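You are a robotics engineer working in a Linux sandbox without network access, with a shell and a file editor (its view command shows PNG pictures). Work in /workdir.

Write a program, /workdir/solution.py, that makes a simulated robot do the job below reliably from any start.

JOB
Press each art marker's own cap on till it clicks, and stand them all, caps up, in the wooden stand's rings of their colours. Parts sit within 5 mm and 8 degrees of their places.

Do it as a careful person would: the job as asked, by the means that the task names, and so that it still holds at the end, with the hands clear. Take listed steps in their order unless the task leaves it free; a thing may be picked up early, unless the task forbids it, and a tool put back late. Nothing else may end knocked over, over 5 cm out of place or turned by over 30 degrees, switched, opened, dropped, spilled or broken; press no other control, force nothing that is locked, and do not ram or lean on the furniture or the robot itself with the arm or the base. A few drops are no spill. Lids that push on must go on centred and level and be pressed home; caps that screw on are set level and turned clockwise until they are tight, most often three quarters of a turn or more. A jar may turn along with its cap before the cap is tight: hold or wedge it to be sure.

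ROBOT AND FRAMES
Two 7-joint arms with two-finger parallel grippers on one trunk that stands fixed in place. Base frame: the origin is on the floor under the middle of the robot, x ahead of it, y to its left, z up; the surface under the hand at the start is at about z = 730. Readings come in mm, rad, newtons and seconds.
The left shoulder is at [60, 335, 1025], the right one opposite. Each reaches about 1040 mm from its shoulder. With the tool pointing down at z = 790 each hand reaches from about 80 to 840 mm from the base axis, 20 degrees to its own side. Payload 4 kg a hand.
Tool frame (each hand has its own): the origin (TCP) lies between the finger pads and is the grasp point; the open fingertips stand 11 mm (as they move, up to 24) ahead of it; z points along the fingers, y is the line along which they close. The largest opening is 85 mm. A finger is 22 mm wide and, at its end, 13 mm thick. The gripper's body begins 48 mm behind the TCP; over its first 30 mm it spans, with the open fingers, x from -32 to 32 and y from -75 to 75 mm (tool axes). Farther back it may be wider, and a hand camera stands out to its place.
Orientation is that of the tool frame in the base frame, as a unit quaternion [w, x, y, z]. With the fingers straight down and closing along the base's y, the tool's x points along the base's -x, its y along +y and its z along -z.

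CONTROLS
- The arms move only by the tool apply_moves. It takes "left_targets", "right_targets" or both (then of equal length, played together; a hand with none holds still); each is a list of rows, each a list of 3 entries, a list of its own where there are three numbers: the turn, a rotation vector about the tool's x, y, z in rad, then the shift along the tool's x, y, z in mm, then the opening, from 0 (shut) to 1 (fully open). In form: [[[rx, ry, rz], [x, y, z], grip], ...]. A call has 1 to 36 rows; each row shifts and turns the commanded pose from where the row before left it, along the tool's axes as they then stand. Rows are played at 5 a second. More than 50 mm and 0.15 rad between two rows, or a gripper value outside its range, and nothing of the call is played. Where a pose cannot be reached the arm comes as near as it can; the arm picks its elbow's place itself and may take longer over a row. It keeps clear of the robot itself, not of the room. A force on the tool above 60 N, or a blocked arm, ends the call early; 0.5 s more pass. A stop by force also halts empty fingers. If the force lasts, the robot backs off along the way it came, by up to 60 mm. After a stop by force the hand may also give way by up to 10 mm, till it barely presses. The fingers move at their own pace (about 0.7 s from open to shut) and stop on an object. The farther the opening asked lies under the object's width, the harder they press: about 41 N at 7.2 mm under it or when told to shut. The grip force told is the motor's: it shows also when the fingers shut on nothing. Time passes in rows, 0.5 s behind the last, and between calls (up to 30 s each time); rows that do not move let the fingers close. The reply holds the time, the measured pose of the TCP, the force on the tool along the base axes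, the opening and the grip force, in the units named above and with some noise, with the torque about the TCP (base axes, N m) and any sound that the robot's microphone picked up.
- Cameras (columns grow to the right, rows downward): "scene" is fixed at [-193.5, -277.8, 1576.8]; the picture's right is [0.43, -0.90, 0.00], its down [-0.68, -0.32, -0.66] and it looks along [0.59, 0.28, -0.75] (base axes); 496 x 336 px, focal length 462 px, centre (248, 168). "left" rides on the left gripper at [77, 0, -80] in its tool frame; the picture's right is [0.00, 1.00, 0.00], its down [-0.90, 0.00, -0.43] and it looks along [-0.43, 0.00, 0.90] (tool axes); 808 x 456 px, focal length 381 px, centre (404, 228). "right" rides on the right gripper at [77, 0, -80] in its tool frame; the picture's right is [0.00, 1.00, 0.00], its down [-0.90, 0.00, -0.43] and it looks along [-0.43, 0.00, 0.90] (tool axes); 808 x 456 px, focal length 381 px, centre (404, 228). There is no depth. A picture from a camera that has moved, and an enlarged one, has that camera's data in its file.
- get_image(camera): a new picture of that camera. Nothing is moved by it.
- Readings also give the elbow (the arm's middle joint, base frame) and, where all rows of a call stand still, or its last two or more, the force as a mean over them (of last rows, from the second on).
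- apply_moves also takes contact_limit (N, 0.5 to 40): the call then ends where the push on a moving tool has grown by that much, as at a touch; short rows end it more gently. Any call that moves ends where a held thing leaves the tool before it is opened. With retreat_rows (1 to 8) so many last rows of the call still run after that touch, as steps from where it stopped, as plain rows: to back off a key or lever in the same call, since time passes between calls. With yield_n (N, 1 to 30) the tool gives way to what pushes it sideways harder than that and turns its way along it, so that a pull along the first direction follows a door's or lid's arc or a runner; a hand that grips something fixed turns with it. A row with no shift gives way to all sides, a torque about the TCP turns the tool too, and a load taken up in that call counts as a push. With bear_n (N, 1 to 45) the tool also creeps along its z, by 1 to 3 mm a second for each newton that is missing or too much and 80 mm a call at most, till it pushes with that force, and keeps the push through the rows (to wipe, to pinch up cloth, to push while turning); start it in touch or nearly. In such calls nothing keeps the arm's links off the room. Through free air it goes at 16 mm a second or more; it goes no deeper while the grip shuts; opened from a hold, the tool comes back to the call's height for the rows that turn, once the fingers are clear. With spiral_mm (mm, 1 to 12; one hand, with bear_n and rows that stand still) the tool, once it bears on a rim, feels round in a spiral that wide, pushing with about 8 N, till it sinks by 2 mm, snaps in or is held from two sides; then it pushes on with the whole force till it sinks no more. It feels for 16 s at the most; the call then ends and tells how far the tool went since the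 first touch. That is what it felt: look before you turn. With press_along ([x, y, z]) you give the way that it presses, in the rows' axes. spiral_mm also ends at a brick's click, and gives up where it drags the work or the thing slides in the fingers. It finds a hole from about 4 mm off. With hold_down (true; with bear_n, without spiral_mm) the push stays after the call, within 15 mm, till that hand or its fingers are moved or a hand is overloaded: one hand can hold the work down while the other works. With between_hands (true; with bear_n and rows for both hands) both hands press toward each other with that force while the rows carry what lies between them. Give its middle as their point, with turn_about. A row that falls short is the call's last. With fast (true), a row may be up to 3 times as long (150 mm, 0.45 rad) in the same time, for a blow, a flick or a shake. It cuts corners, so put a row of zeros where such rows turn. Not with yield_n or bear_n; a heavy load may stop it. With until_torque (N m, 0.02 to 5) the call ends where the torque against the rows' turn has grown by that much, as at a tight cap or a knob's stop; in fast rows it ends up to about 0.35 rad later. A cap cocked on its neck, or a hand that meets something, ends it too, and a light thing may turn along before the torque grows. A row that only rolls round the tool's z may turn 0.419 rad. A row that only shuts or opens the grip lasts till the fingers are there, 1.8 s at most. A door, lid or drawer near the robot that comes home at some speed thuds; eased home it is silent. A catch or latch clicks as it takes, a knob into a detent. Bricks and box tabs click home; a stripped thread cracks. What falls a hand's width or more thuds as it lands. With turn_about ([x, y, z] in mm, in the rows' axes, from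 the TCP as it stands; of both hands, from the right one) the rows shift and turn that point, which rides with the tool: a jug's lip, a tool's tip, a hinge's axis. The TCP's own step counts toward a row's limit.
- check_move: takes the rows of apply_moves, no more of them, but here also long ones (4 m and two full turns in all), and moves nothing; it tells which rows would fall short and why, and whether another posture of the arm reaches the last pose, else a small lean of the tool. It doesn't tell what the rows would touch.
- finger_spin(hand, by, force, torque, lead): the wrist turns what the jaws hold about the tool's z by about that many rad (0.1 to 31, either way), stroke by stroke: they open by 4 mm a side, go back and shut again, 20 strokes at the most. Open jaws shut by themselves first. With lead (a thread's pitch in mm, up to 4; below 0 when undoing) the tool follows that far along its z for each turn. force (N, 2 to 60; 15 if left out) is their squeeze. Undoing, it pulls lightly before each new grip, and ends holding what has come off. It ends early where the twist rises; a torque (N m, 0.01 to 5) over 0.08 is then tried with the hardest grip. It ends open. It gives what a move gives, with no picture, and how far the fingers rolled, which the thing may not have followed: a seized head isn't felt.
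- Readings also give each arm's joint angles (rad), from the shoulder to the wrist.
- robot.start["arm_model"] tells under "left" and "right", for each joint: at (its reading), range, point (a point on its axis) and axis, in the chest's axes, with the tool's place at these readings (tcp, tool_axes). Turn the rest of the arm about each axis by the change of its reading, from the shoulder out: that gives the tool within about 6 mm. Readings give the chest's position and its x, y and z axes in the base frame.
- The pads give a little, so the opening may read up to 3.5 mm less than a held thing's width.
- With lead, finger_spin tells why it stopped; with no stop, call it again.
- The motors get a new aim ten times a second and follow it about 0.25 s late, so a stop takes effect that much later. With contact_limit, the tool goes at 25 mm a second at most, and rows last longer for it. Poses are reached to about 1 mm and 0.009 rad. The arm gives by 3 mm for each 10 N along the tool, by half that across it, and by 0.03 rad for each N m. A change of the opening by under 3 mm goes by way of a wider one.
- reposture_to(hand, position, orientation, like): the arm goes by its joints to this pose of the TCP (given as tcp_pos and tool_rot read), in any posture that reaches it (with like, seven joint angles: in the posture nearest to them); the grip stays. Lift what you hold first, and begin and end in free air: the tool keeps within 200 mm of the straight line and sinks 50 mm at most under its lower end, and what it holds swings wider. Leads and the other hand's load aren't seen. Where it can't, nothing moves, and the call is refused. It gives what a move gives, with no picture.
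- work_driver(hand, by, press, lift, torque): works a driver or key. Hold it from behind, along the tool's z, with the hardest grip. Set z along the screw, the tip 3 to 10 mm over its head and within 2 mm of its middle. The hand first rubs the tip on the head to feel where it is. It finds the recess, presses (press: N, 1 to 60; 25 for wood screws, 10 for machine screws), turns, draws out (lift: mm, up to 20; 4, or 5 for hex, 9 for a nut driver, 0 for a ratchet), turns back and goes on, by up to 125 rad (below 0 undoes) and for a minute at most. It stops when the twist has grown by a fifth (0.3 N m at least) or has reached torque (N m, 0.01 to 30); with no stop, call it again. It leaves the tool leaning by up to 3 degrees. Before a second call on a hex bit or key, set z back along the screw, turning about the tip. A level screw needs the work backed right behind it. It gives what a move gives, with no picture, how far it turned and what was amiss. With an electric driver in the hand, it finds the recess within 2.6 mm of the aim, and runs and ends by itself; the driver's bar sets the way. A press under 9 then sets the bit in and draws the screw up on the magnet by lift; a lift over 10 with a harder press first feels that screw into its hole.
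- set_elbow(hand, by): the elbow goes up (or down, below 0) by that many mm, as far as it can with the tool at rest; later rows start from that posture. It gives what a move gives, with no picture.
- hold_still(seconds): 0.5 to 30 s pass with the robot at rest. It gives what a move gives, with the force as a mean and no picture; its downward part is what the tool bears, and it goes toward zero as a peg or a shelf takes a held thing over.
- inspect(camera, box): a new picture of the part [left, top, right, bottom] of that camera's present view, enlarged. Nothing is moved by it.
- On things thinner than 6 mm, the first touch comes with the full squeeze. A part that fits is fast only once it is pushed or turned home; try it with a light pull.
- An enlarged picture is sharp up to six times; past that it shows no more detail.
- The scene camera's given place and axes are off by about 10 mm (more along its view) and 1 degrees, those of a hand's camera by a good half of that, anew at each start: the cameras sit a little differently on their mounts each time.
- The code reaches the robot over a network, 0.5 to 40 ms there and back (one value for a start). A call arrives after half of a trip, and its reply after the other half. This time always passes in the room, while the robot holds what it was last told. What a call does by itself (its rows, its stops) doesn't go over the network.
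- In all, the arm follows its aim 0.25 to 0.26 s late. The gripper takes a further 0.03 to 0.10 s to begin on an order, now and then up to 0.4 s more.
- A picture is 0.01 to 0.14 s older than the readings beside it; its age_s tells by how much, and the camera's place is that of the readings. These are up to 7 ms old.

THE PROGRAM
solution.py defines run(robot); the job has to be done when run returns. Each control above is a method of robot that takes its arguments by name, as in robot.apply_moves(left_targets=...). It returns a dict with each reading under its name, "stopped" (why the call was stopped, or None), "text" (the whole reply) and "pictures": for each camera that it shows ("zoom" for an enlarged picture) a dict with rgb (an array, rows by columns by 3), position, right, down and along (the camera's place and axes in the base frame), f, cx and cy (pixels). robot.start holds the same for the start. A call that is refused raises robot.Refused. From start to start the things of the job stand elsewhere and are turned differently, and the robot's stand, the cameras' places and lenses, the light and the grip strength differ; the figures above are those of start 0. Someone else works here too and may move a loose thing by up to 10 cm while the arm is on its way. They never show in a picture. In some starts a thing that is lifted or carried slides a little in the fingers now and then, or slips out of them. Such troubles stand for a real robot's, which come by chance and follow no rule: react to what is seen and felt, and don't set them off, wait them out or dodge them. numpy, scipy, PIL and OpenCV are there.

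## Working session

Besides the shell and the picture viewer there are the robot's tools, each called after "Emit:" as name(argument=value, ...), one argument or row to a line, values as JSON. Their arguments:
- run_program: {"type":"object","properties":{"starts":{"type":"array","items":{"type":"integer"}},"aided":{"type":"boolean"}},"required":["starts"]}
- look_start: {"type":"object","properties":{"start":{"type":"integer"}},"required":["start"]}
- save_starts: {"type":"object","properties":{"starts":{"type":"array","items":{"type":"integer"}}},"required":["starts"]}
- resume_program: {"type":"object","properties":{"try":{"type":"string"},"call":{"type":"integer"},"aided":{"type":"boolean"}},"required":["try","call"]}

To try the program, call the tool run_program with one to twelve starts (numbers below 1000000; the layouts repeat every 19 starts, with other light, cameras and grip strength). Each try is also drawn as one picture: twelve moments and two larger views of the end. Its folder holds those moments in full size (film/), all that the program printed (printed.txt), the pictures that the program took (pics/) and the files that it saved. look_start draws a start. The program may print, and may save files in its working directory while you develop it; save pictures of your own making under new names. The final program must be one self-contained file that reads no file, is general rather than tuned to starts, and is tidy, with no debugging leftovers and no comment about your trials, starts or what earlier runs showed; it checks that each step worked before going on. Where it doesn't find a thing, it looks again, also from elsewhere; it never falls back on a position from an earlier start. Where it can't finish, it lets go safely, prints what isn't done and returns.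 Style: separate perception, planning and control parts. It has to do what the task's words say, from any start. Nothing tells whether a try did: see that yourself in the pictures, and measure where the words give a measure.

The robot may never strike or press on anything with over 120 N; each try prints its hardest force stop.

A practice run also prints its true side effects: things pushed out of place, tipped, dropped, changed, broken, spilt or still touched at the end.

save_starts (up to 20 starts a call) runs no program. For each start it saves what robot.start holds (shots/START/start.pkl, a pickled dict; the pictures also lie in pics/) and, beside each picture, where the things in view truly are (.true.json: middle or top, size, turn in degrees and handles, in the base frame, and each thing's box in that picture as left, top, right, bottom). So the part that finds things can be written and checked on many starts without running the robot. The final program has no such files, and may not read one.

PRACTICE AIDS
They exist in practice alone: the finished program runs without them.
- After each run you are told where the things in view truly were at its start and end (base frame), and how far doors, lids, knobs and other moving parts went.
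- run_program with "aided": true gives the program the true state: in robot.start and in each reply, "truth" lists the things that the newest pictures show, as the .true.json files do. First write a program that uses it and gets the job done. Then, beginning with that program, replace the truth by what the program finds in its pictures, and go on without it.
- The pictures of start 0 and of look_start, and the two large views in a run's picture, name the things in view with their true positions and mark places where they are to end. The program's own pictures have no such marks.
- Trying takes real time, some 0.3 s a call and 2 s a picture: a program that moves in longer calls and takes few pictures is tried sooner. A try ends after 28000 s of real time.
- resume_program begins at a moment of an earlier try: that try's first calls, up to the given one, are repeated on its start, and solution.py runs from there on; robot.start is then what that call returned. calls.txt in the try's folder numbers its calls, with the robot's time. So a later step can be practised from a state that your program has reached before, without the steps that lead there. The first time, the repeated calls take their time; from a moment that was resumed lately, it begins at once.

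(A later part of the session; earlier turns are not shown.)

Emit:
run_program(
  starts=[69,70,71,72,73,74,75,76,77,78,79,80],
)

```text
start 69: the program ran to its end; ended at 853 s after 516 calls; force stops 0; side effects: none; picture: runs/020_start69/film.png
truly, at the start (base frame, mm): marker stand middle [455.0, 38.0, 761.0], turned 92.0 degrees; red art marker middle [504.0, 275.0, 738.0], turned -89.0 degrees; orange art marker middle [367.0, 232.0, 738.0], turned -89.0 degrees; yellow art marker middle [533.0, 158.0, 738.0], turned -89.0 degrees; green art marker middle [363.0, 318.0, 738.0], turned -87.0 degrees; teal art marker middle [355.0, 167.0, 738.0], turned -87.0 degrees; blue art marker middle [534.0, 209.0, 738.0], turned -90.0 degrees; purple art marker middle [339.0, 275.0, 738.0], turned -87.0 degrees; pink art marker middle [524.0, 351.0, 738.0], turned -87.0 degrees; red art marker cap middle [291.0, -154.0, 740.0], turned 85.0 degrees; orange art marker cap middle [452.0, -208.0, 740.0], turned 89.0 degrees; yellow art marker cap middle [329.0, -286.0, 740.0], turned 101.0 degrees; green art marker cap middle [453.0, -115.0, 740.0], turned 82.0 degrees; teal art marker cap middle [444.0, -270.0, 740.0], turned 85.0 degrees; blue art marker cap middle [301.0, -229.0, 740.0], turned 100.0 degrees; purple art marker cap middle [437.0, -159.0, 740.0], turned 100.0 degrees
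truly, at the end (base frame, mm): marker stand middle [455.0, 38.0, 761.0], turned 92.0 degrees; red art marker middle [481.0, -27.0, 805.0], turned -89.0 degrees; orange art marker middle [479.0, 17.0, 805.0], turned -94.0 degrees; yellow art marker middle [477.0, 61.0, 805.0], turned -89.0 degrees; green art marker middle [476.0, 105.0, 805.0], turned -90.0 degrees; teal art marker middle [434.0, -28.0, 823.0], turned -93.0 degrees; blue art marker middle [431.0, 15.0, 823.0], turned -91.0 degrees; purple art marker middle [430.0, 59.0, 823.0], turned -100.0 degrees; pink art marker middle [428.0, 103.0, 823.0], turned -89.0 degrees; red art marker cap middle [482.0, -26.0, 859.0], turned 172.0 degrees; orange art marker cap middle [479.0, 18.0, 859.0], turned -179.0 degrees; yellow art marker cap middle [477.0, 62.0, 859.0], turned 180.0 degrees; green art marker cap middle [476.0, 106.0, 859.0], turned -180.0 degrees; teal art marker cap middle [434.0, -27.0, 877.0], turned -179.0 degrees; blue art marker cap middle [432.0, 16.0, 877.0], turned 163.0 degrees; purple art marker cap middle [430.0, 60.0, 877.0], turned 179.0 degrees
All markers are capped and stand.

start 70: the program ran to its end; ended at 1032 s after 605 calls; force stops 0; side effects: none; picture: runs/020_start70/film.png
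truly, at the start (base frame, mm): marker stand middle [468.0, 54.0, 761.0], turned -173.0 degrees; red art marker middle [520.0, 329.0, 738.0], turned -88.0 degrees; orange art marker middle [370.0, 282.0, 738.0], turned -91.0 degrees; yellow art marker middle [528.0, 198.0, 738.0], turned -94.0 degrees; green art marker middle [338.0, 382.0, 738.0], turned -85.0 degrees; teal art marker middle [328.0, 179.0, 738.0], turned -79.0 degrees; blue art marker middle [534.0, 251.0, 738.0], turned -92.0 degrees; purple art marker middle [361.0, 332.0, 738.0], turned -98.0 degrees; pink art marker middle [548.0, 376.0, 738.0], turned -92.0 degrees; red art marker cap middle [312.0, -103.0, 740.0], turned 86.0 degrees; orange art marker cap middle [440.0, -161.0, 740.0], turned 87.0 degrees; yellow art marker cap middle [283.0, -225.0, 740.0], turned 96.0 degrees; green art marker cap middle [447.0, -48.0, 740.0], turned 84.0 degrees; teal art marker cap middle [480.0, -241.0, 740.0], turned 93.0 degrees; blue art marker cap middle [292.0, -182.0, 740.0], turned 99.0 degrees; purple art marker cap middle [379.0, -112.0, 740.0], turned 90.0 degrees
truly, at the end (base frame, mm): marker stand middle [468.0, 54.0, 761.0], turned -173.0 degrees; yellow art marker middle [443.0, 74.0, 805.0], turned -35.0 degrees; green art marker middle [398.0, 69.0, 805.0], turned -30.0 degrees; teal art marker middle [535.0, 38.0, 823.0], turned -51.0 degrees; blue art marker middle [492.0, 32.0, 823.0], turned -180.0 degrees; purple art marker middle [449.0, 28.0, 823.0], turned -2.0 degrees; pink art marker middle [406.0, 21.0, 823.0], turned 0.0 degrees; red art marker cap middle [529.0, 87.0, 859.0], turned -134.0 degrees; orange art marker cap middle [486.0, 80.0, 859.0], turned -120.0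 degrees; yellow art marker cap middle [443.0, 74.0, 859.0], turned -120.0 degrees; green art marker cap middle [397.0, 69.0, 859.0], turned -108.0 degrees; teal art marker cap middle [535.0, 39.0, 877.0], turned -135.0 degrees; blue art marker cap middle [491.0, 32.0, 877.0], turned -100.0 degrees; purple art marker cap middle [448.0, 28.0, 877.0], turned -93.0 degrees; pink art marker cap middle [405.0, 21.0, 877.0], turned -93.0 degrees; nib tin middle [515.0, -320.0, 738.0], turned -87.0 degrees
A step did not work: the marker did not lie in its place.
A step did not work: a move ended early: stopped in row 15 (right hand): the held thing left the tool; the commanded pose is now the measured one.
The teal capped marker slipped out of the right hand.
All markers are capped and stand.

start 71: the program ran to its end; ended at 940 s after 569 calls; force stops 0; side effects: none; picture: runs/020_start71/film.png
truly, at the start (base frame, mm): marker stand middle [503.0, -8.0, 761.0], turned -139.0 degrees; red art marker middle [575.0, 220.0, 738.0], turned -92.0 degrees; orange art marker middle [375.0, 186.0, 738.0], turned -90.0 degrees; yellow art marker middle [565.0, 124.0, 738.0], turned -85.0 degrees; green art marker middle [398.0, 297.0, 738.0], turned -91.0 degrees; teal art marker middle [400.0, 137.0, 738.0], turned -82.0 degrees; blue art marker middle [567.0, 171.0, 738.0], turned -85.0 degrees; purple art marker middle [418.0, 258.0, 738.0], turned -87.0 degrees; pink art marker middle [569.0, 309.0, 738.0], turned -90.0 degrees; red art marker cap middle [341.0, -198.0, 740.0], turned 83.0 degrees; orange art marker cap middle [454.0, -255.0, 740.0], turned 88.0 degrees; yellow art marker cap middle [390.0, -332.0, 740.0], turned 105.0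 degrees; green art marker cap middle [460.0, -141.0, 740.0], turned 78.0 degrees; teal art marker cap middle [524.0, -291.0, 740.0], turned 90.0 degrees; blue art marker cap middle [374.0, -285.0, 740.0], turned 105.0 degrees; purple art marker cap middle [521.0, -175.0, 740.0], turned 101.0 degrees
truly, at the end (base frame, mm): marker stand middle [503.0, -8.0, 761.0], turned -139.0 degrees; red art marker middle [537.0, 53.0, 805.0], turned -88.0 degrees; orange art marker middle [504.0, 24.0, 805.0], turned -3.0 degrees; yellow art marker middle [471.0, -5.0, 805.0], turned 5.0 degrees; green art marker middle [437.0, -33.0, 805.0], turned 0.0 degrees; teal art marker middle [569.0, 16.0, 823.0], turned -15.0 degrees; blue art marker middle [535.0, -13.0, 823.0], turned -1.0 degrees; purple art marker middle [502.0, -40.0, 823.0], turned -26.0 degrees; pink art marker middle [468.0, -69.0, 823.0], turned 2.0 degrees; red art marker cap middle [537.0, 54.0, 859.0], turned 164.0 degrees; orange art marker cap middle [504.0, 24.0, 859.0], turned -89.0 degrees; yellow art marker cap middle [470.0, -5.0, 859.0], turned -103.0 degrees; green art marker cap middle [437.0, -34.0, 859.0], turned -68.0 degrees; teal art marker cap middle [568.0, 16.0, 877.0], turned -106.0 degrees; blue art marker cap middle [535.0, -13.0, 877.0], turned -91.0 degrees; purple art marker cap middle [503.0, -40.0, 877.0], turned 90.0 degrees
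A step did not work: the marker did not lie in its place.
All markers are capped and stand.

start 72: the program ran to its end; ended at 874 s after 524 calls; force stops 0; side effects: none; picture: runs/020_start72/film.png
truly, at the start (base frame, mm): marker stand middle [499.0, -22.0, 761.0], turned 119.0 degrees; red art marker middle [579.0, 238.0, 738.0], turned -88.0 degrees; orange art marker middle [420.0, 189.0, 738.0], turned -95.0 degrees; yellow art marker middle [596.0, 144.0, 738.0], turned -87.0 degrees; green art marker middle [418.0, 275.0, 738.0], turned -84.0 degrees; teal art marker middle [385.0, 118.0, 738.0], turned -88.0 degrees; blue art marker middle [578.0, 195.0, 738.0], turned -84.0 degrees; purple art marker middle [414.0, 233.0, 738.0], turned -89.0 degrees; pink art marker middle [629.0, 277.0, 738.0], turned -92.0 degrees; red art marker cap middle [378.0, -198.0, 740.0], turned 87.0 degrees; orange art marker cap middle [461.0, -258.0, 740.0], turned 83.0 degrees; yellow art marker cap middle [407.0, -307.0, 740.0], turned 103.0 degrees; green art marker cap middle [534.0, -152.0, 740.0], turned 85.0 degrees; teal art marker cap middle [469.0, -320.0, 740.0], turned 84.0 degrees; blue art marker cap middle [392.0, -264.0, 740.0], turned 106.0 degrees; purple art marker cap middle [501.0, -203.0, 740.0], turned 99.0 degrees
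truly, at the end (base frame, mm): marker stand middle [499.0, -22.0, 761.0], turned 119.0 degrees; red art marker middle [552.0, -68.0, 805.0], turned -89.0 degrees; orange art marker middle [530.0, -30.0, 805.0], turned -94.0 degrees; yellow art marker middle [510.0, 8.0, 805.0], turned -90.0 degrees; green art marker middle [488.0, 46.0, 805.0], turned -90.0 degrees; teal art marker middle [510.0, -91.0, 823.0], turned -70.0 degrees; blue art marker middle [488.0, -53.0, 823.0], turned -70.0 degrees; purple art marker middle [467.0, -15.0, 823.0], turned -75.0 degrees; pink art marker middle [445.0, 23.0, 823.0], turned -70.0 degrees; red art marker cap middle [552.0, -67.0, 859.0], turned 180.0 degrees; orange art marker cap middle [530.0, -29.0, 859.0], turned -179.0 degrees; yellow art marker cap middle [510.0, 9.0, 859.0], turned -179.0 degrees; green art marker cap middle [488.0, 47.0, 859.0], turned -168.0 degrees; teal art marker cap middle [510.0, -90.0, 877.0], turned -160.0 degrees; blue art marker cap middle [488.0, -52.0, 877.0], turned -174.0 degrees; purple art marker cap middle [466.0, -14.0, 877.0], turned -159.0 degrees
All markers are capped and stand.

start 73: the program ran to its end; ended at 892 s after 539 calls; force stops 0; side effects: none; picture: runs/020_start73/film.png
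truly, at the start (base frame, mm): marker stand middle [396.0, -19.0, 761.0], turned 126.0 degrees; red art marker middle [487.0, 223.0, 738.0], turned -89.0 degrees; orange art marker middle [298.0, 192.0, 738.0], turned -95.0 degrees; yellow art marker middle [475.0, 111.0, 738.0], turned -93.0 degrees; green art marker middle [319.0, 274.0, 738.0], turned -92.0 degrees; teal art marker middle [305.0, 143.0, 738.0], turned -94.0 degrees; blue art marker middle [472.0, 182.0, 738.0], turned -87.0 degrees; purple art marker middle [313.0, 236.0, 738.0], turned -93.0 degrees; pink art marker middle [473.0, 288.0, 738.0], turned -92.0 degrees; red art marker cap middle [274.0, -206.0, 740.0], turned 85.0 degrees; orange art marker cap middle [333.0, -255.0, 740.0], turned 83.0 degrees; yellow art marker cap middle [242.0, -318.0, 740.0], turned 97.0 degrees; green art marker cap middle [372.0, -166.0, 740.0], turned 77.0 degrees; teal art marker cap middle [343.0, -301.0, 740.0], turned 78.0 degrees; blue art marker cap middle [268.0, -269.0, 740.0], turned 104.0 degrees; purple art marker cap middle [371.0, -205.0, 740.0], turned 95.0 degrees
truly, at the end (base frame, mm): marker stand middle [396.0, -19.0, 761.0], turned 126.0 degrees; red art marker middle [455.0, -58.0, 805.0], turned -85.0 degrees; orange art marker middle [427.0, -22.0, 805.0], turned -101.0 degrees; yellow art marker middle [401.0, 14.0, 805.0], turned -91.0 degrees; green art marker middle [375.0, 49.0, 805.0], turned -89.0 degrees; teal art marker middle [414.0, -86.0, 823.0], turned -69.0 degrees; blue art marker middle [388.0, -50.0, 823.0], turned -65.0 degrees; purple art marker middle [362.0, -15.0, 823.0], turned -69.0 degrees; pink art marker middle [337.0, 20.0, 823.0], turned -65.0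 degrees; red art marker cap middle [455.0, -57.0, 859.0], turned 170.0 degrees; orange art marker cap middle [427.0, -21.0, 859.0], turned 171.0 degrees; yellow art marker cap middle [401.0, 15.0, 859.0], turned 179.0 degrees; green art marker cap middle [375.0, 50.0, 859.0], turned 178.0 degrees; teal art marker cap middle [414.0, -85.0, 877.0], turned -166.0 degrees; blue art marker cap middle [388.0, -49.0, 877.0], turned -155.0 degrees; purple art marker cap middle [362.0, -14.0, 877.0], turned -163.0 degrees
All markers are capped and stand.

start 74: the program ran to its end; ended at 1010 s after 609 calls; force stops 0; side effects: none; picture: runs/020_start74/film.png
truly, at the start (base frame, mm): marker stand middle [352.0, -17.0, 761.0], turned 45.0 degrees; red art marker middle [496.0, 217.0, 738.0], turned -91.0 degrees; orange art marker middle [271.0, 180.0, 738.0], turned -83.0 degrees; yellow art marker middle [456.0, 112.0, 738.0], turned -86.0 degrees; green art marker middle [286.0, 278.0, 738.0], turned -84.0 degrees; teal art marker middle [275.0, 116.0, 738.0], turned -88.0 degrees; blue art marker middle [535.0, 175.0, 738.0], turned -93.0 degrees; purple art marker middle [285.0, 224.0, 738.0], turned -86.0 degrees; pink art marker middle [464.0, 280.0, 738.0], turned -94.0 degrees; red art marker cap middle [267.0, -205.0, 740.0], turned 83.0 degrees; orange art marker cap middle [400.0, -249.0, 740.0], turned 95.0 degrees; yellow art marker cap middle [274.0, -341.0, 740.0], turned 104.0 degrees; green art marker cap middle [403.0, -149.0, 740.0], turned 85.0 degrees; teal art marker cap middle [357.0, -323.0, 740.0], turned 84.0 degrees; blue art marker cap middle [281.0, -251.0, 740.0], turned 97.0 degrees; purple art marker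 cap middle [394.0, -207.0, 740.0], turned 102.0 degrees
truly, at the end (base frame, mm): marker stand middle [352.0, -17.0, 761.0], turned 45.0 degrees; red art marker middle [322.0, -81.0, 805.0], turned -82.0 degrees; orange art marker middle [354.0, -49.0, 805.0], turned -4.0 degrees; yellow art marker middle [385.0, -19.0, 805.0], turned 4.0 degrees; green art marker middle [416.0, 14.0, 805.0], turned 6.0 degrees; teal art marker middle [288.0, -47.0, 823.0], turned -95.0 degrees; blue art marker middle [319.0, -16.0, 823.0], turned -145.0 degrees; purple art marker middle [350.0, 16.0, 823.0], turned -145.0 degrees; pink art marker middle [382.0, 47.0, 823.0], turned -145.0 degrees; red art marker cap middle [322.0, -80.0, 859.0], turned 179.0 degrees; orange art marker cap middle [353.0, -50.0, 859.0], turned -85.0 degrees; yellow art marker cap middle [384.0, -19.0, 859.0], turned -85.0 degrees; green art marker cap middle [415.0, 13.0, 859.0], turned -87.0 degrees; teal art marker cap middle [288.0, -46.0, 877.0], turned 171.0 degrees; blue art marker cap middle [320.0, -15.0, 877.0], turned 126.0 degrees; purple art marker cap middle [351.0, 17.0, 877.0], turned 121.0 degrees
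A step did not work: the marker did not go into its ring.
A step did not work: the capped marker had slid in the right hand.
All markers are capped and stand.

start 75: the program ran to its end; ended at 932 s after 559 calls; force stops 0; side effects: none; picture: runs/020_start75/film.png
truly, at the start (base frame, mm): marker stand middle [458.0, 109.0, 761.0], turned 146.0 degrees; red art marker middle [554.0, 329.0, 738.0], turned -87.0 degrees; orange art marker middle [336.0, 279.0, 738.0], turned -91.0 degrees; yellow art marker middle [507.0, 235.0, 738.0], turned -84.0 degrees; green art marker middle [370.0, 395.0, 738.0], turned -85.0 degrees; teal art marker middle [325.0, 235.0, 738.0], turned -86.0 degrees; blue art marker middle [542.0, 285.0, 738.0], turned -93.0 degrees; purple art marker middle [387.0, 325.0, 738.0], turned -96.0 degrees; pink art marker middle [555.0, 396.0, 738.0], turned -96.0 degrees; red art marker cap middle [359.0, -110.0, 740.0], turned 88.0 degrees; orange art marker cap middle [407.0, -163.0, 740.0], turned 87.0 degrees; yellow art marker cap middle [346.0, -226.0, 740.0], turned 107.0 degrees; green art marker cap middle [475.0, -35.0, 740.0], turned 84.0 degrees; teal art marker cap middle [421.0, -201.0, 740.0], turned 86.0 degrees; blue art marker cap middle [289.0, -141.0, 740.0], turned 97.0 degrees; purple art marker cap middle [419.0, -118.0, 740.0], turned 92.0 degrees
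truly, at the end (base frame, mm): marker stand middle [458.0, 109.0, 761.0], turned 146.0 degrees; red art marker middle [526.0, 92.0, 805.0], turned -45.0 degrees; orange art marker middle [489.0, 117.0, 805.0], turned -70.0 degrees; yellow art marker middle [453.0, 142.0, 805.0], turned -65.0 degrees; green art marker middle [417.0, 166.0, 805.0], turned -75.0 degrees; teal art marker middle [499.0, 52.0, 823.0], turned -101.0 degrees; blue art marker middle [462.0, 76.0, 823.0], turned -45.0 degrees; purple art marker middle [426.0, 101.0, 823.0], turned -46.0 degrees; pink art marker middle [389.0, 126.0, 823.0], turned 86.0 degrees; red art marker cap middle [525.0, 92.0, 859.0], turned -138.0 degrees; orange art marker cap middle [489.0, 118.0, 859.0], turned -162.0 degrees; yellow art marker cap middle [452.0, 142.0, 859.0], turned -154.0 degrees; green art marker cap middle [417.0, 167.0, 859.0], turned -165.0 degrees; teal art marker cap middle [499.0, 53.0, 877.0], turned 173.0 degrees; blue art marker cap middle [462.0, 77.0, 877.0], turned -150.0 degrees; purple art marker cap middle [426.0, 102.0, 877.0], turned -134.0 degrees
A step did not work: a move ended early: stopped in row 12 (left hand): the held thing left the tool; the commanded pose is now the measured one.
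The pink marker slipped out of the left hand.
All markers are capped and stand.

start 76: the program ran to its end; ended at 971 s after 580 calls; force stops 0; side effects: none; picture: runs/020_start76/film.png
truly, at the start (base frame, mm): marker stand middle [388.0, -24.0, 761.0], turned 88.0 degrees; red art marker middle [485.0, 242.0, 738.0], turned -87.0 degrees; orange art marker middle [307.0, 181.0, 738.0], turned -82.0 degrees; yellow art marker middle [485.0, 134.0, 738.0], turned -88.0 degrees; green art marker middle [281.0, 278.0, 738.0], turned -84.0 degrees; teal art marker middle [334.0, 125.0, 738.0], turned -95.0 degrees; blue art marker middle [486.0, 169.0, 738.0], turned -89.0 degrees; purple art marker middle [277.0, 226.0, 738.0], turned -90.0 degrees; pink art marker middle [526.0, 306.0, 738.0], turned -93.0 degrees; red art marker cap middle [291.0, -197.0, 740.0], turned 88.0 degrees; orange art marker cap middle [445.0, -246.0, 740.0], turned 96.0 degrees; yellow art marker cap middle [291.0, -315.0, 740.0], turned 102.0 degrees; green art marker cap middle [395.0, -150.0, 740.0], turned 85.0 degrees; teal art marker cap middle [360.0, -321.0, 740.0], turned 77.0 degrees; blue art marker cap middle [264.0, -273.0, 740.0], turned 101.0 degrees; purple art marker cap middle [351.0, -212.0, 740.0], turned 97.0 degrees
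truly, at the end (base frame, mm): marker stand middle [388.0, -24.0, 761.0], turned 88.0 degrees; red art marker middle [410.0, -90.0, 805.0], turned -89.0 degrees; orange art marker middle [411.0, -47.0, 805.0], turned -95.0 degrees; yellow art marker middle [413.0, -2.0, 805.0], turned -94.0 degrees; teal art marker middle [363.0, -89.0, 823.0], turned -91.0 degrees; blue art marker middle [363.0, -46.0, 823.0], turned -90.0 degrees; purple art marker middle [365.0, -2.0, 823.0], turned -80.0 degrees; pink art marker middle [367.0, 43.0, 823.0], turned -90.0 degrees; red art marker cap middle [410.0, -89.0, 859.0], turned 167.0 degrees; orange art marker cap middle [411.0, -46.0, 859.0], turned -180.0 degrees; yellow art marker cap middle [413.0, -1.0, 859.0], turned -180.0 degrees; green art marker cap middle [414.0, 42.0, 859.0], turned -154.0 degrees; teal art marker cap middle [363.0, -88.0, 877.0], turned 146.0 degrees; blue art marker cap middle [363.0, -45.0, 877.0], turned -180.0 degrees; purple art marker cap middle [365.0, -1.0, 877.0], turned 180.0 degrees; pink art marker cap middle [368.0, 44.0, 877.0], turned 150.0 degrees
A step did not work: the capped marker had slid in the right hand.
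A step did not work: the capped marker had slid in the right hand.
All markers are capped and stand.

start 77: the program ran to its end; ended at 972 s after 575 calls; force stops 0; side effects: none; picture: runs/020_start77/film.png
truly, at the start (base frame, mm): marker stand middle [633.0, -51.0, 761.0], turned 179.0 degrees; red art marker middle [695.0, 216.0, 738.0], turned -91.0 degrees; orange art marker middle [511.0, 171.0, 738.0], turned -87.0 degrees; yellow art marker middle [653.0, 129.0, 738.0], turned -83.0 degrees; green art marker middle [493.0, 273.0, 738.0], turned -83.0 degrees; teal art marker middle [502.0, 69.0, 738.0], turned -80.0 degrees; blue art marker middle [674.0, 176.0, 738.0], turned -89.0 degrees; purple art marker middle [479.0, 231.0, 738.0], turned -92.0 degrees; pink art marker middle [719.0, 302.0, 738.0], turned -87.0 degrees; red art marker cap middle [469.0, -206.0, 740.0], turned 84.0 degrees; orange art marker cap middle [610.0, -266.0, 740.0], turned 91.0 degrees; yellow art marker cap middle [498.0, -334.0, 740.0], turned 107.0 degrees; green art marker cap middle [616.0, -153.0, 740.0], turned 86.0 degrees; teal art marker cap middle [643.0, -354.0, 740.0], turned 92.0 degrees; blue art marker cap middle [456.0, -269.0, 740.0], turned 102.0 degrees; purple art marker cap middle [539.0, -209.0, 740.0], turned 96.0 degrees
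truly, at the end (base frame, mm): marker stand middle [633.0, -51.0, 761.0], turned 179.0 degrees; red art marker middle [698.0, -29.0, 805.0], turned -21.0 degrees; orange art marker middle [656.0, -29.0, 805.0], turned -30.0 degrees; yellow art marker middle [611.0, -27.0, 805.0], turned -39.0 degrees; green art marker middle [567.0, -27.0, 805.0], turned -35.0 degrees; teal art marker middle [698.0, -77.0, 823.0], turned -11.0 degrees; blue art marker middle [654.0, -75.0, 823.0], turned -8.0 degrees; purple art marker middle [610.0, -75.0, 823.0], turned -15.0 degrees; pink art marker middle [566.0, -74.0, 823.0], turned -10.0 degrees; red art marker cap middle [698.0, -28.0, 859.0], turned -110.0 degrees; orange art marker cap middle [655.0, -28.0, 859.0], turned -120.0 degrees; yellow art marker cap middle [610.0, -26.0, 859.0], turned -130.0 degrees; green art marker cap middle [566.0, -26.0, 859.0], turned -125.0 degrees; teal art marker cap middle [697.0, -77.0, 877.0], turned -100.0 degrees; blue art marker cap middle [653.0, -75.0, 877.0], turned -100.0 degrees; purple art marker cap middle [609.0, -75.0, 877.0], turned -100.0 degrees
A step did not work: the cap had slid in the right hand.
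A step did not work: the cap had slid in the right hand.
All markers are capped and stand.

start 78: the program ran to its end; ended at 926 s after 555 calls; force stops 0; side effects: none; picture: runs/020_start78/film.png
truly, at the start (base frame, mm): marker stand middle [376.0, -1.0, 761.0], turned -37.0 degrees; red art marker middle [499.0, 240.0, 738.0], turned -86.0 degrees; orange art marker middle [314.0, 176.0, 738.0], turned -81.0 degrees; yellow art marker middle [479.0, 141.0, 738.0], turned -85.0 degrees; green art marker middle [299.0, 288.0, 738.0], turned -90.0 degrees; teal art marker middle [327.0, 132.0, 738.0], turned -91.0 degrees; blue art marker middle [464.0, 180.0, 738.0], turned -88.0 degrees; purple art marker middle [309.0, 242.0, 738.0], turned -92.0 degrees; pink art marker middle [465.0, 301.0, 738.0], turned -86.0 degrees; red art marker cap middle [308.0, -200.0, 740.0], turned 88.0 degrees; orange art marker cap middle [460.0, -247.0, 740.0], turned 97.0 degrees; green art marker cap middle [372.0, -149.0, 740.0], turned 79.0 degrees; teal art marker cap middle [385.0, -310.0, 740.0], turned 81.0 degrees; blue art marker cap middle [252.0, -268.0, 740.0], turned 103.0 degrees; purple art marker cap middle [372.0, -198.0, 740.0], turned 96.0 degrees; pink art marker cap middle [284.0, -152.0, 740.0], turned 107.0 degrees
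truly, at the end (base frame, mm): marker stand middle [376.0, -1.0, 761.0], turned -37.0 degrees; red art marker middle [309.0, 19.0, 805.0], turned 11.0 degrees; orange art marker middle [343.0, -8.0, 805.0], turned -5.0 degrees; yellow art marker middle [379.0, -33.0, 805.0], turned -93.0 degrees; green art marker middle [414.0, -59.0, 805.0], turned -75.0 degrees; teal art marker middle [337.0, 58.0, 823.0], turned -84.0 degrees; blue art marker middle [373.0, 32.0, 823.0], turned 130.0 degrees; purple art marker middle [408.0, 5.0, 823.0], turned 126.0 degrees; pink art marker middle [444.0, -22.0, 823.0], turned 5.0 degrees; red art marker cap middle [308.0, 19.0, 859.0], turned -91.0 degrees; orange art marker cap middle [343.0, -8.0, 859.0], turned -89.0 degrees; yellow art marker cap middle [379.0, -32.0, 859.0], turned 175.0 degrees; green art marker cap middle [414.0, -58.0, 859.0], turned -169.0 degrees; teal art marker cap middle [337.0, 59.0, 877.0], turned 167.0 degrees; blue art marker cap middle [373.0, 32.0, 877.0], turned 40.0 degrees; purple art marker cap middle [409.0, 4.0, 877.0], turned 33.0 degrees
All markers are capped and stand.

start 79: the program ran to its end; ended at 915 s after 557 calls; force stops 0; side effects: none; picture: runs/020_start79/film.png
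truly, at the start (base frame, mm): marker stand middle [353.0, 8.0, 761.0], turned 32.0 degrees; red art marker middle [473.0, 223.0, 738.0], turned -90.0 degrees; orange art marker middle [314.0, 183.0, 738.0], turned -96.0 degrees; yellow art marker middle [453.0, 131.0, 738.0], turned -84.0 degrees; green art marker middle [272.0, 292.0, 738.0], turned -92.0 degrees; teal art marker middle [295.0, 134.0, 738.0], turned -90.0 degrees; blue art marker middle [501.0, 169.0, 738.0], turned -88.0 degrees; purple art marker middle [293.0, 232.0, 738.0], turned -92.0 degrees; pink art marker middle [460.0, 289.0, 738.0], turned -92.0 degrees; red art marker cap middle [252.0, -203.0, 740.0], turned 84.0 degrees; orange art marker cap middle [345.0, -264.0, 740.0], turned 82.0 degrees; green art marker cap middle [324.0, -147.0, 740.0], turned 77.0 degrees; teal art marker cap middle [360.0, -307.0, 740.0], turned 82.0 degrees; blue art marker cap middle [283.0, -276.0, 740.0], turned 102.0 degrees; purple art marker cap middle [353.0, -208.0, 740.0], turned 96.0 degrees; pink art marker cap middle [237.0, -145.0, 740.0], turned 102.0 degrees
truly, at the end (base frame, mm): marker stand middle [353.0, 8.0, 761.0], turned 32.0 degrees; red art marker middle [310.0, -47.0, 805.0], turned -94.0 degrees; orange art marker middle [347.0, -25.0, 805.0], turned -20.0 degrees; yellow art marker middle [385.0, -1.0, 805.0], turned -5.0 degrees; green art marker middle [422.0, 23.0, 805.0], turned -4.0 degrees; teal art marker middle [285.0, -6.0, 823.0], turned -94.0 degrees; blue art marker middle [321.0, 16.0, 823.0], turned -159.0 degrees; purple art marker middle [360.0, 39.0, 823.0], turned 14.0 degrees; pink art marker middle [396.0, 63.0, 823.0], turned -160.0 degrees; red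 art marker cap middle [310.0, -46.0, 859.0], turned 164.0 degrees; orange art marker cap middle [346.0, -25.0, 859.0], turned -115.0 degrees; yellow art marker cap middle [384.0, -1.0, 859.0], turned -95.0 degrees; green art marker cap middle [421.0, 23.0, 859.0], turned -101.0 degrees; teal art marker cap middle [285.0, -5.0, 877.0], turned 169.0 degrees; blue art marker cap middle [322.0, 17.0, 877.0], turned 109.0 degrees; purple art marker cap middle [361.0, 39.0, 877.0], turned 98.0 degrees
A step did not work: the marker did not lie in its place.
All markers are capped and stand.

start 80: the program ran to its end; ended at 923 s after 556 calls; force stops 0; side effects: none; picture: runs/020_start80/film.png
truly, at the start (base frame, mm): marker stand middle [401.0, 14.0, 761.0], turned 170.0 degrees; red art marker middle [511.0, 275.0, 738.0], turned -83.0 degrees; orange art marker middle [358.0, 228.0, 738.0], turned -86.0 degrees; yellow art marker middle [535.0, 173.0, 738.0], turned -87.0 degrees; green art marker middle [348.0, 334.0, 738.0], turned -92.0 degrees; teal art marker middle [367.0, 169.0, 738.0], turned -74.0 degrees; blue art marker middle [544.0, 215.0, 738.0], turned -87.0 degrees; purple art marker middle [330.0, 269.0, 738.0], turned -90.0 degrees; pink art marker middle [506.0, 324.0, 738.0], turned -85.0 degrees; red art marker cap middle [344.0, -174.0, 740.0], turned 91.0 degrees; orange art marker cap middle [464.0, -208.0, 740.0], turned 92.0 degrees; yellow art marker cap middle [347.0, -277.0, 740.0], turned 103.0 degrees; green art marker cap middle [403.0, -106.0, 740.0], turned 77.0 degrees; teal art marker cap middle [553.0, -237.0, 740.0], turned 98.0 degrees; blue art marker cap middle [336.0, -234.0, 740.0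], turned 103.0 degrees; purple art marker cap middle [408.0, -169.0, 740.0], turned 98.0 degrees
truly, at the end (base frame, mm): marker stand middle [401.0, 14.0, 761.0], turned 170.0 degrees; red art marker middle [470.0, 27.0, 805.0], turned -91.0 degrees; orange art marker middle [426.0, 34.0, 805.0], turned -50.0 degrees; yellow art marker middle [383.0, 42.0, 805.0], turned -49.0 degrees; green art marker middle [340.0, 50.0, 805.0], turned -49.0 degrees; teal art marker middle [460.0, -21.0, 823.0], turned -70.0 degrees; blue art marker middle [417.0, -14.0, 823.0], turned -20.0 degrees; purple art marker middle [374.0, -6.0, 823.0], turned -20.0 degrees; pink art marker middle [332.0, 3.0, 823.0], turned -17.0 degrees; red art marker cap middle [470.0, 28.0, 859.0], turned -173.0 degrees; orange art marker cap middle [426.0, 35.0, 859.0], turned -135.0 degrees; yellow art marker cap middle [382.0, 42.0, 859.0], turned -139.0 degrees; green art marker cap middle [340.0, 51.0, 859.0], turned -139.0 degrees; teal art marker cap middle [460.0, -20.0, 877.0], turned -161.0 degrees; blue art marker cap middle [417.0, -13.0, 877.0], turned -121.0 degrees; purple art marker cap middle [373.0, -5.0, 877.0], turned -114.0 degrees
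A step did not work: the right hand did not get hold of the marker.
All markers are capped and stand.
```

```bash
cd /workdir; for s in 69 70 74; do ls runs/020_start$s runs/020_start$s/film; ls runs/020_start$s/pics | tail -8; done; grep -n "^def \|^class \|    def " solution.py | sed -n 1,200p
```

```text
runs/020_start69:
calls.txt
film
film.png
pics
printed.txt
solution.py

runs/020_start69/film:
00_0s.png
01_44s.png
02_71s.png
03_109s.png
04_157s.png
05_217s.png
06_271s.png
07_379s.png
08_521s.png
09_680s.png
10_756s.png
11_853s.png
553_right.json
553_right.png
555_right.json
555_right.png
563_right.json
563_right.png
566_right.json
566_right.png
runs/020_start70:
calls.txt
film
film.png
pics
printed.txt
solution.py

runs/020_start70/film:
00_0s.png
01_44s.png
02_83s.png
03_121s.png
04_178s.png
05_246s.png
06_347s.png
07_481s.png
08_663s.png
09_785s.png
10_919s.png
11_1032s.png
645_right.json
645_right.png
647_right.json
647_right.png
652_right.json
652_right.png
658_right.json
658_right.png
runs/020_start74:
calls.txt
film
film.png
pics
printed.txt
solution.py

runs/020_start74/film:
00_0s.png
01_45s.png
02_83s.png
03_124s.png
04_176s.png
05_249s.png
06_316s.png
07_446s.png
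08_622s.png
09_768s.png
10_900s.png
11_1010s.png
643_right.json
643_right.png
651_right.json
651_right.png
654_right.json
654_right.png
661_left.json
661_left.png
49:def turn(vector):
53:def turn_vector(matrix):
57:def unit(vector):
62:def level(heading):
67:def heading_of(vector):
71:def wrap(angle):
75:def axes_from(x, z):
82:def combinations(*choices):
87:def level_grid(middle, half, step):
92:def turns(axis, angles):
97:class Pose:
102:    def __getitem__(self, index):
105:    def apply(self, points):
108:    def inverse(self):
111:    def shifted(self, shift):
114:    def backed(self, distance):
117:    def raised_to(self, height):
120:    def backed_to(self, height):
125:class Rod:
132:    def at(self, distance):
136:    def end(self):
140:    def middle(self):
144:    def hangs(self):
149:    def upright(self):
152:    def placed(self, origin, axis):
155:    def carried(self, pose):
158:    def shifted(self, shift):
161:    def reversed(self):
164:    def laid(self):
170:    def distance_to(self, points):
176:class Stand:
183:    def pose(self):
186:    def ring(self, colour):
189:    def seat(self, colour):
213:def chroma(rgb):
218:def table_chroma(rgb):
222:    def near(centre, radius):
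225:    def support(centre):
235:def sample(image, pixels):
241:class Camera:
244:    def __init__(self, picture):
248:    def set_mount(self, errors):
252:class Shot:
255:    def __init__(self, picture, camera, tcp):
276:    def eye(self):
279:    def project(self, points):
283:    def on_plane(self, pixel, height):
287:    def _look_up(self, image, points, outside):
293:    def classes_at(self, points):
296:    def sharpness_at(self, points):
300:    def on_table(self):
307:    def patches(self, colour, height, least_area, most_area):
320:    def edges(self, outline, reach):
334:        def flanks(values):
356:class Outline:
365:    def join(pieces):
371:def fit_outlines(model, spreads, reaches, start=0.0):
381:        def residuals(values):
397:def stand_outline(stand):
402:def ring_shares(shot, rings):
412:def refine_stand(shot, stand):
413:    def moved(change):
421:def find_stand(shot):
442:def pad_outline(tool):
458:def rough_mount(shots):
472:def calibrate(camera, shots):
487:    def model(change):
529:def facing_frame(origins, axes, eye):
536:def rod_outline(rod, eye, swell=0.0):
564:def hidden_stretch(held):
569:def rod_scores(shot, colour, kind, origins, axes, hidden=None):
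580:    def share(worths, stations, sideways, toward):
589:    def backdrop(stations, sideways):
627:def rod_score(shot, rod, hidden=None):
631:def match_rod(shot, guess, hidden, pivot, shifts, tilts, trust=0.12, possible=None):
639:    def moved(changes):
643:    def model(change):
660:def refine_on_table(shot, rod):
661:    def moved(change):
672:def find_lying(shot, colour, kind, stand, least_score):
685:    def best_of(middle, heading, changes):
703:def find_upright(shot, known, lying):
714:def find_held(shot, guess):
725:    def possible(origins, axes):
730:    def match(rod, slide=6, sink=1.5, swing=0.09, skew=0.008, trust=0.12):
746:def shows_shifted(shot, held):
753:def find_offered(shot, guess, closing):
762:def shows_lying(shot, rod):
770:def shows_standing(shot, seat):
784:def shows_mouth(shot, cap):
794:def find_clutter(shot, rod):
808:def find_taken(shots, middle):
835:def arm_shape(hand, pose, swivel):
846:def wrist_state(hand, pose, swivel):
854:def easy_posture(hand, pose):
866:def ease(hand, pose):
876:def lean_and_spin(hand, pose, roll):
885:def plan_path(hand, start, roll, goals, step):
904:def fingertip(opening):
908:def clearance(poses, opening, obstacles):
922:def stand_obstacles(stand, standing):
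935:def standing_obstacles(stand, standing):
940:def spheres(points, radius):
947:class Grasp:
957:    def is_like(self, other):
962:def plan_grasp(rod, obstacles, hand, sides, stations):
992:def needed_grasp(rod):
996:def choose_grasp(rod, obstacles):
1012:def plan_hover(rod, grasp):
1017:def next_colour(colours, lying, stand, standing):
1019:    def room_left(colour):
1028:def pose_holding(held, goal, closing):
1034:def has_slid(last, seen):
1038:def plan_lay_down(hand, held, home, taken, obstacles):
1071:def plan_view(hand, target, distance, heading):
1083:def plan_sighting(over, held, stand, standing):
1088:    def fault(pose):
1102:def meeting_point(stand):
1107:def plan_capping(marker, cap, stand, gap):
1118:def plan_offer(capped, stand):
1125:def hanging(colour, tilt):
1132:def hangs_well(held):
1138:def crosswise(colour):
1143:def plan_takeover(wanted, capped):
1150:def plan_insertion(held, stand, standing):
1168:def choose_hanging(colour, stand, standing):
1174:def plan_over_ring(held, stand, closing):
1192:class Mishap(Exception):
1196:class DeadEnd(Mishap):
1200:class Arms:
1203:    def __init__(self, robot):
1210:    def pose(self, hand):
1215:    def width(self, hand):
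1218:    def look(self, hand):
1224:    def wait(self, seconds):
1227:    def _row(self, hand, start, end):
1231:    def _still(self, hand):
1234:    def _rows(self, hand, goals, step):
1239:    def _ask(self, control, **arguments):
1248:    def _play(self, rows, **options):
1260:    def move(self, paths, step=FAST, slack=10.0):
1268:    def relax(self, hand):
1278:    def lift_elbow(self, hand):
1284:    def settle(self, hand, goal, step=FAST, point=np.zeros(3)):
1294:    def feel(self, hand, shift, force, step=CREEP):
1302:    def set_opening(self, hand, opening):
1319:class Job:
1320:    def __init__(self, robot):
1329:    def go(self, goals):
1343:    def make_way(self, hand, y):
1350:    def travel(self, hand, goal):
1354:    def view(self, hand, target, distance=380.0, heading=0.0):
1358:    def obstacles(self):
1363:    def survey(self):
1382:    def learn_camera(self, hand, overview):
1390:    def note(self, shot, colour, kind, least_score):
1405:    def search(self, colour, kind):
1423:    def check_grip(self, hand):
1427:    def check_hold(self, hand):
1442:    def in_hand(self, hand):
1447:    def approach(self, colour, kind):
1475:    def grip(self, grasp, rod):
1494:    def pick_up(self, colour, kind):
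1506:    def fetch(self, colour, kind):
1517:    def lay_down(self, hand):
1531:    def put_back(self, hand):
1537:    def set_down(self, hand, pose):
1550:    def try_cap(self, force):
1567:    def press_cap(self):
1584:    def pass_on(self, giver, approach, width):
1598:    def hand_over(self):
1615:    def hand_back(self):
1630:    def check_stand(self, shot):
1638:    def tail_above_ring(self, height, closing):
1643:    def bring_over_ring(self):
1661:    def lower_into_ring(self, closing):
1676:    def stand_up(self):
1691:    def inspect(self, colours):
1706:    def attempt(self, step, *arguments):
1721:    def next_step(self, colour):
1734:    def empty_hands(self):
1742:    def finish(self, colour):
1752:    def run(self):
1767:def run(robot):
```

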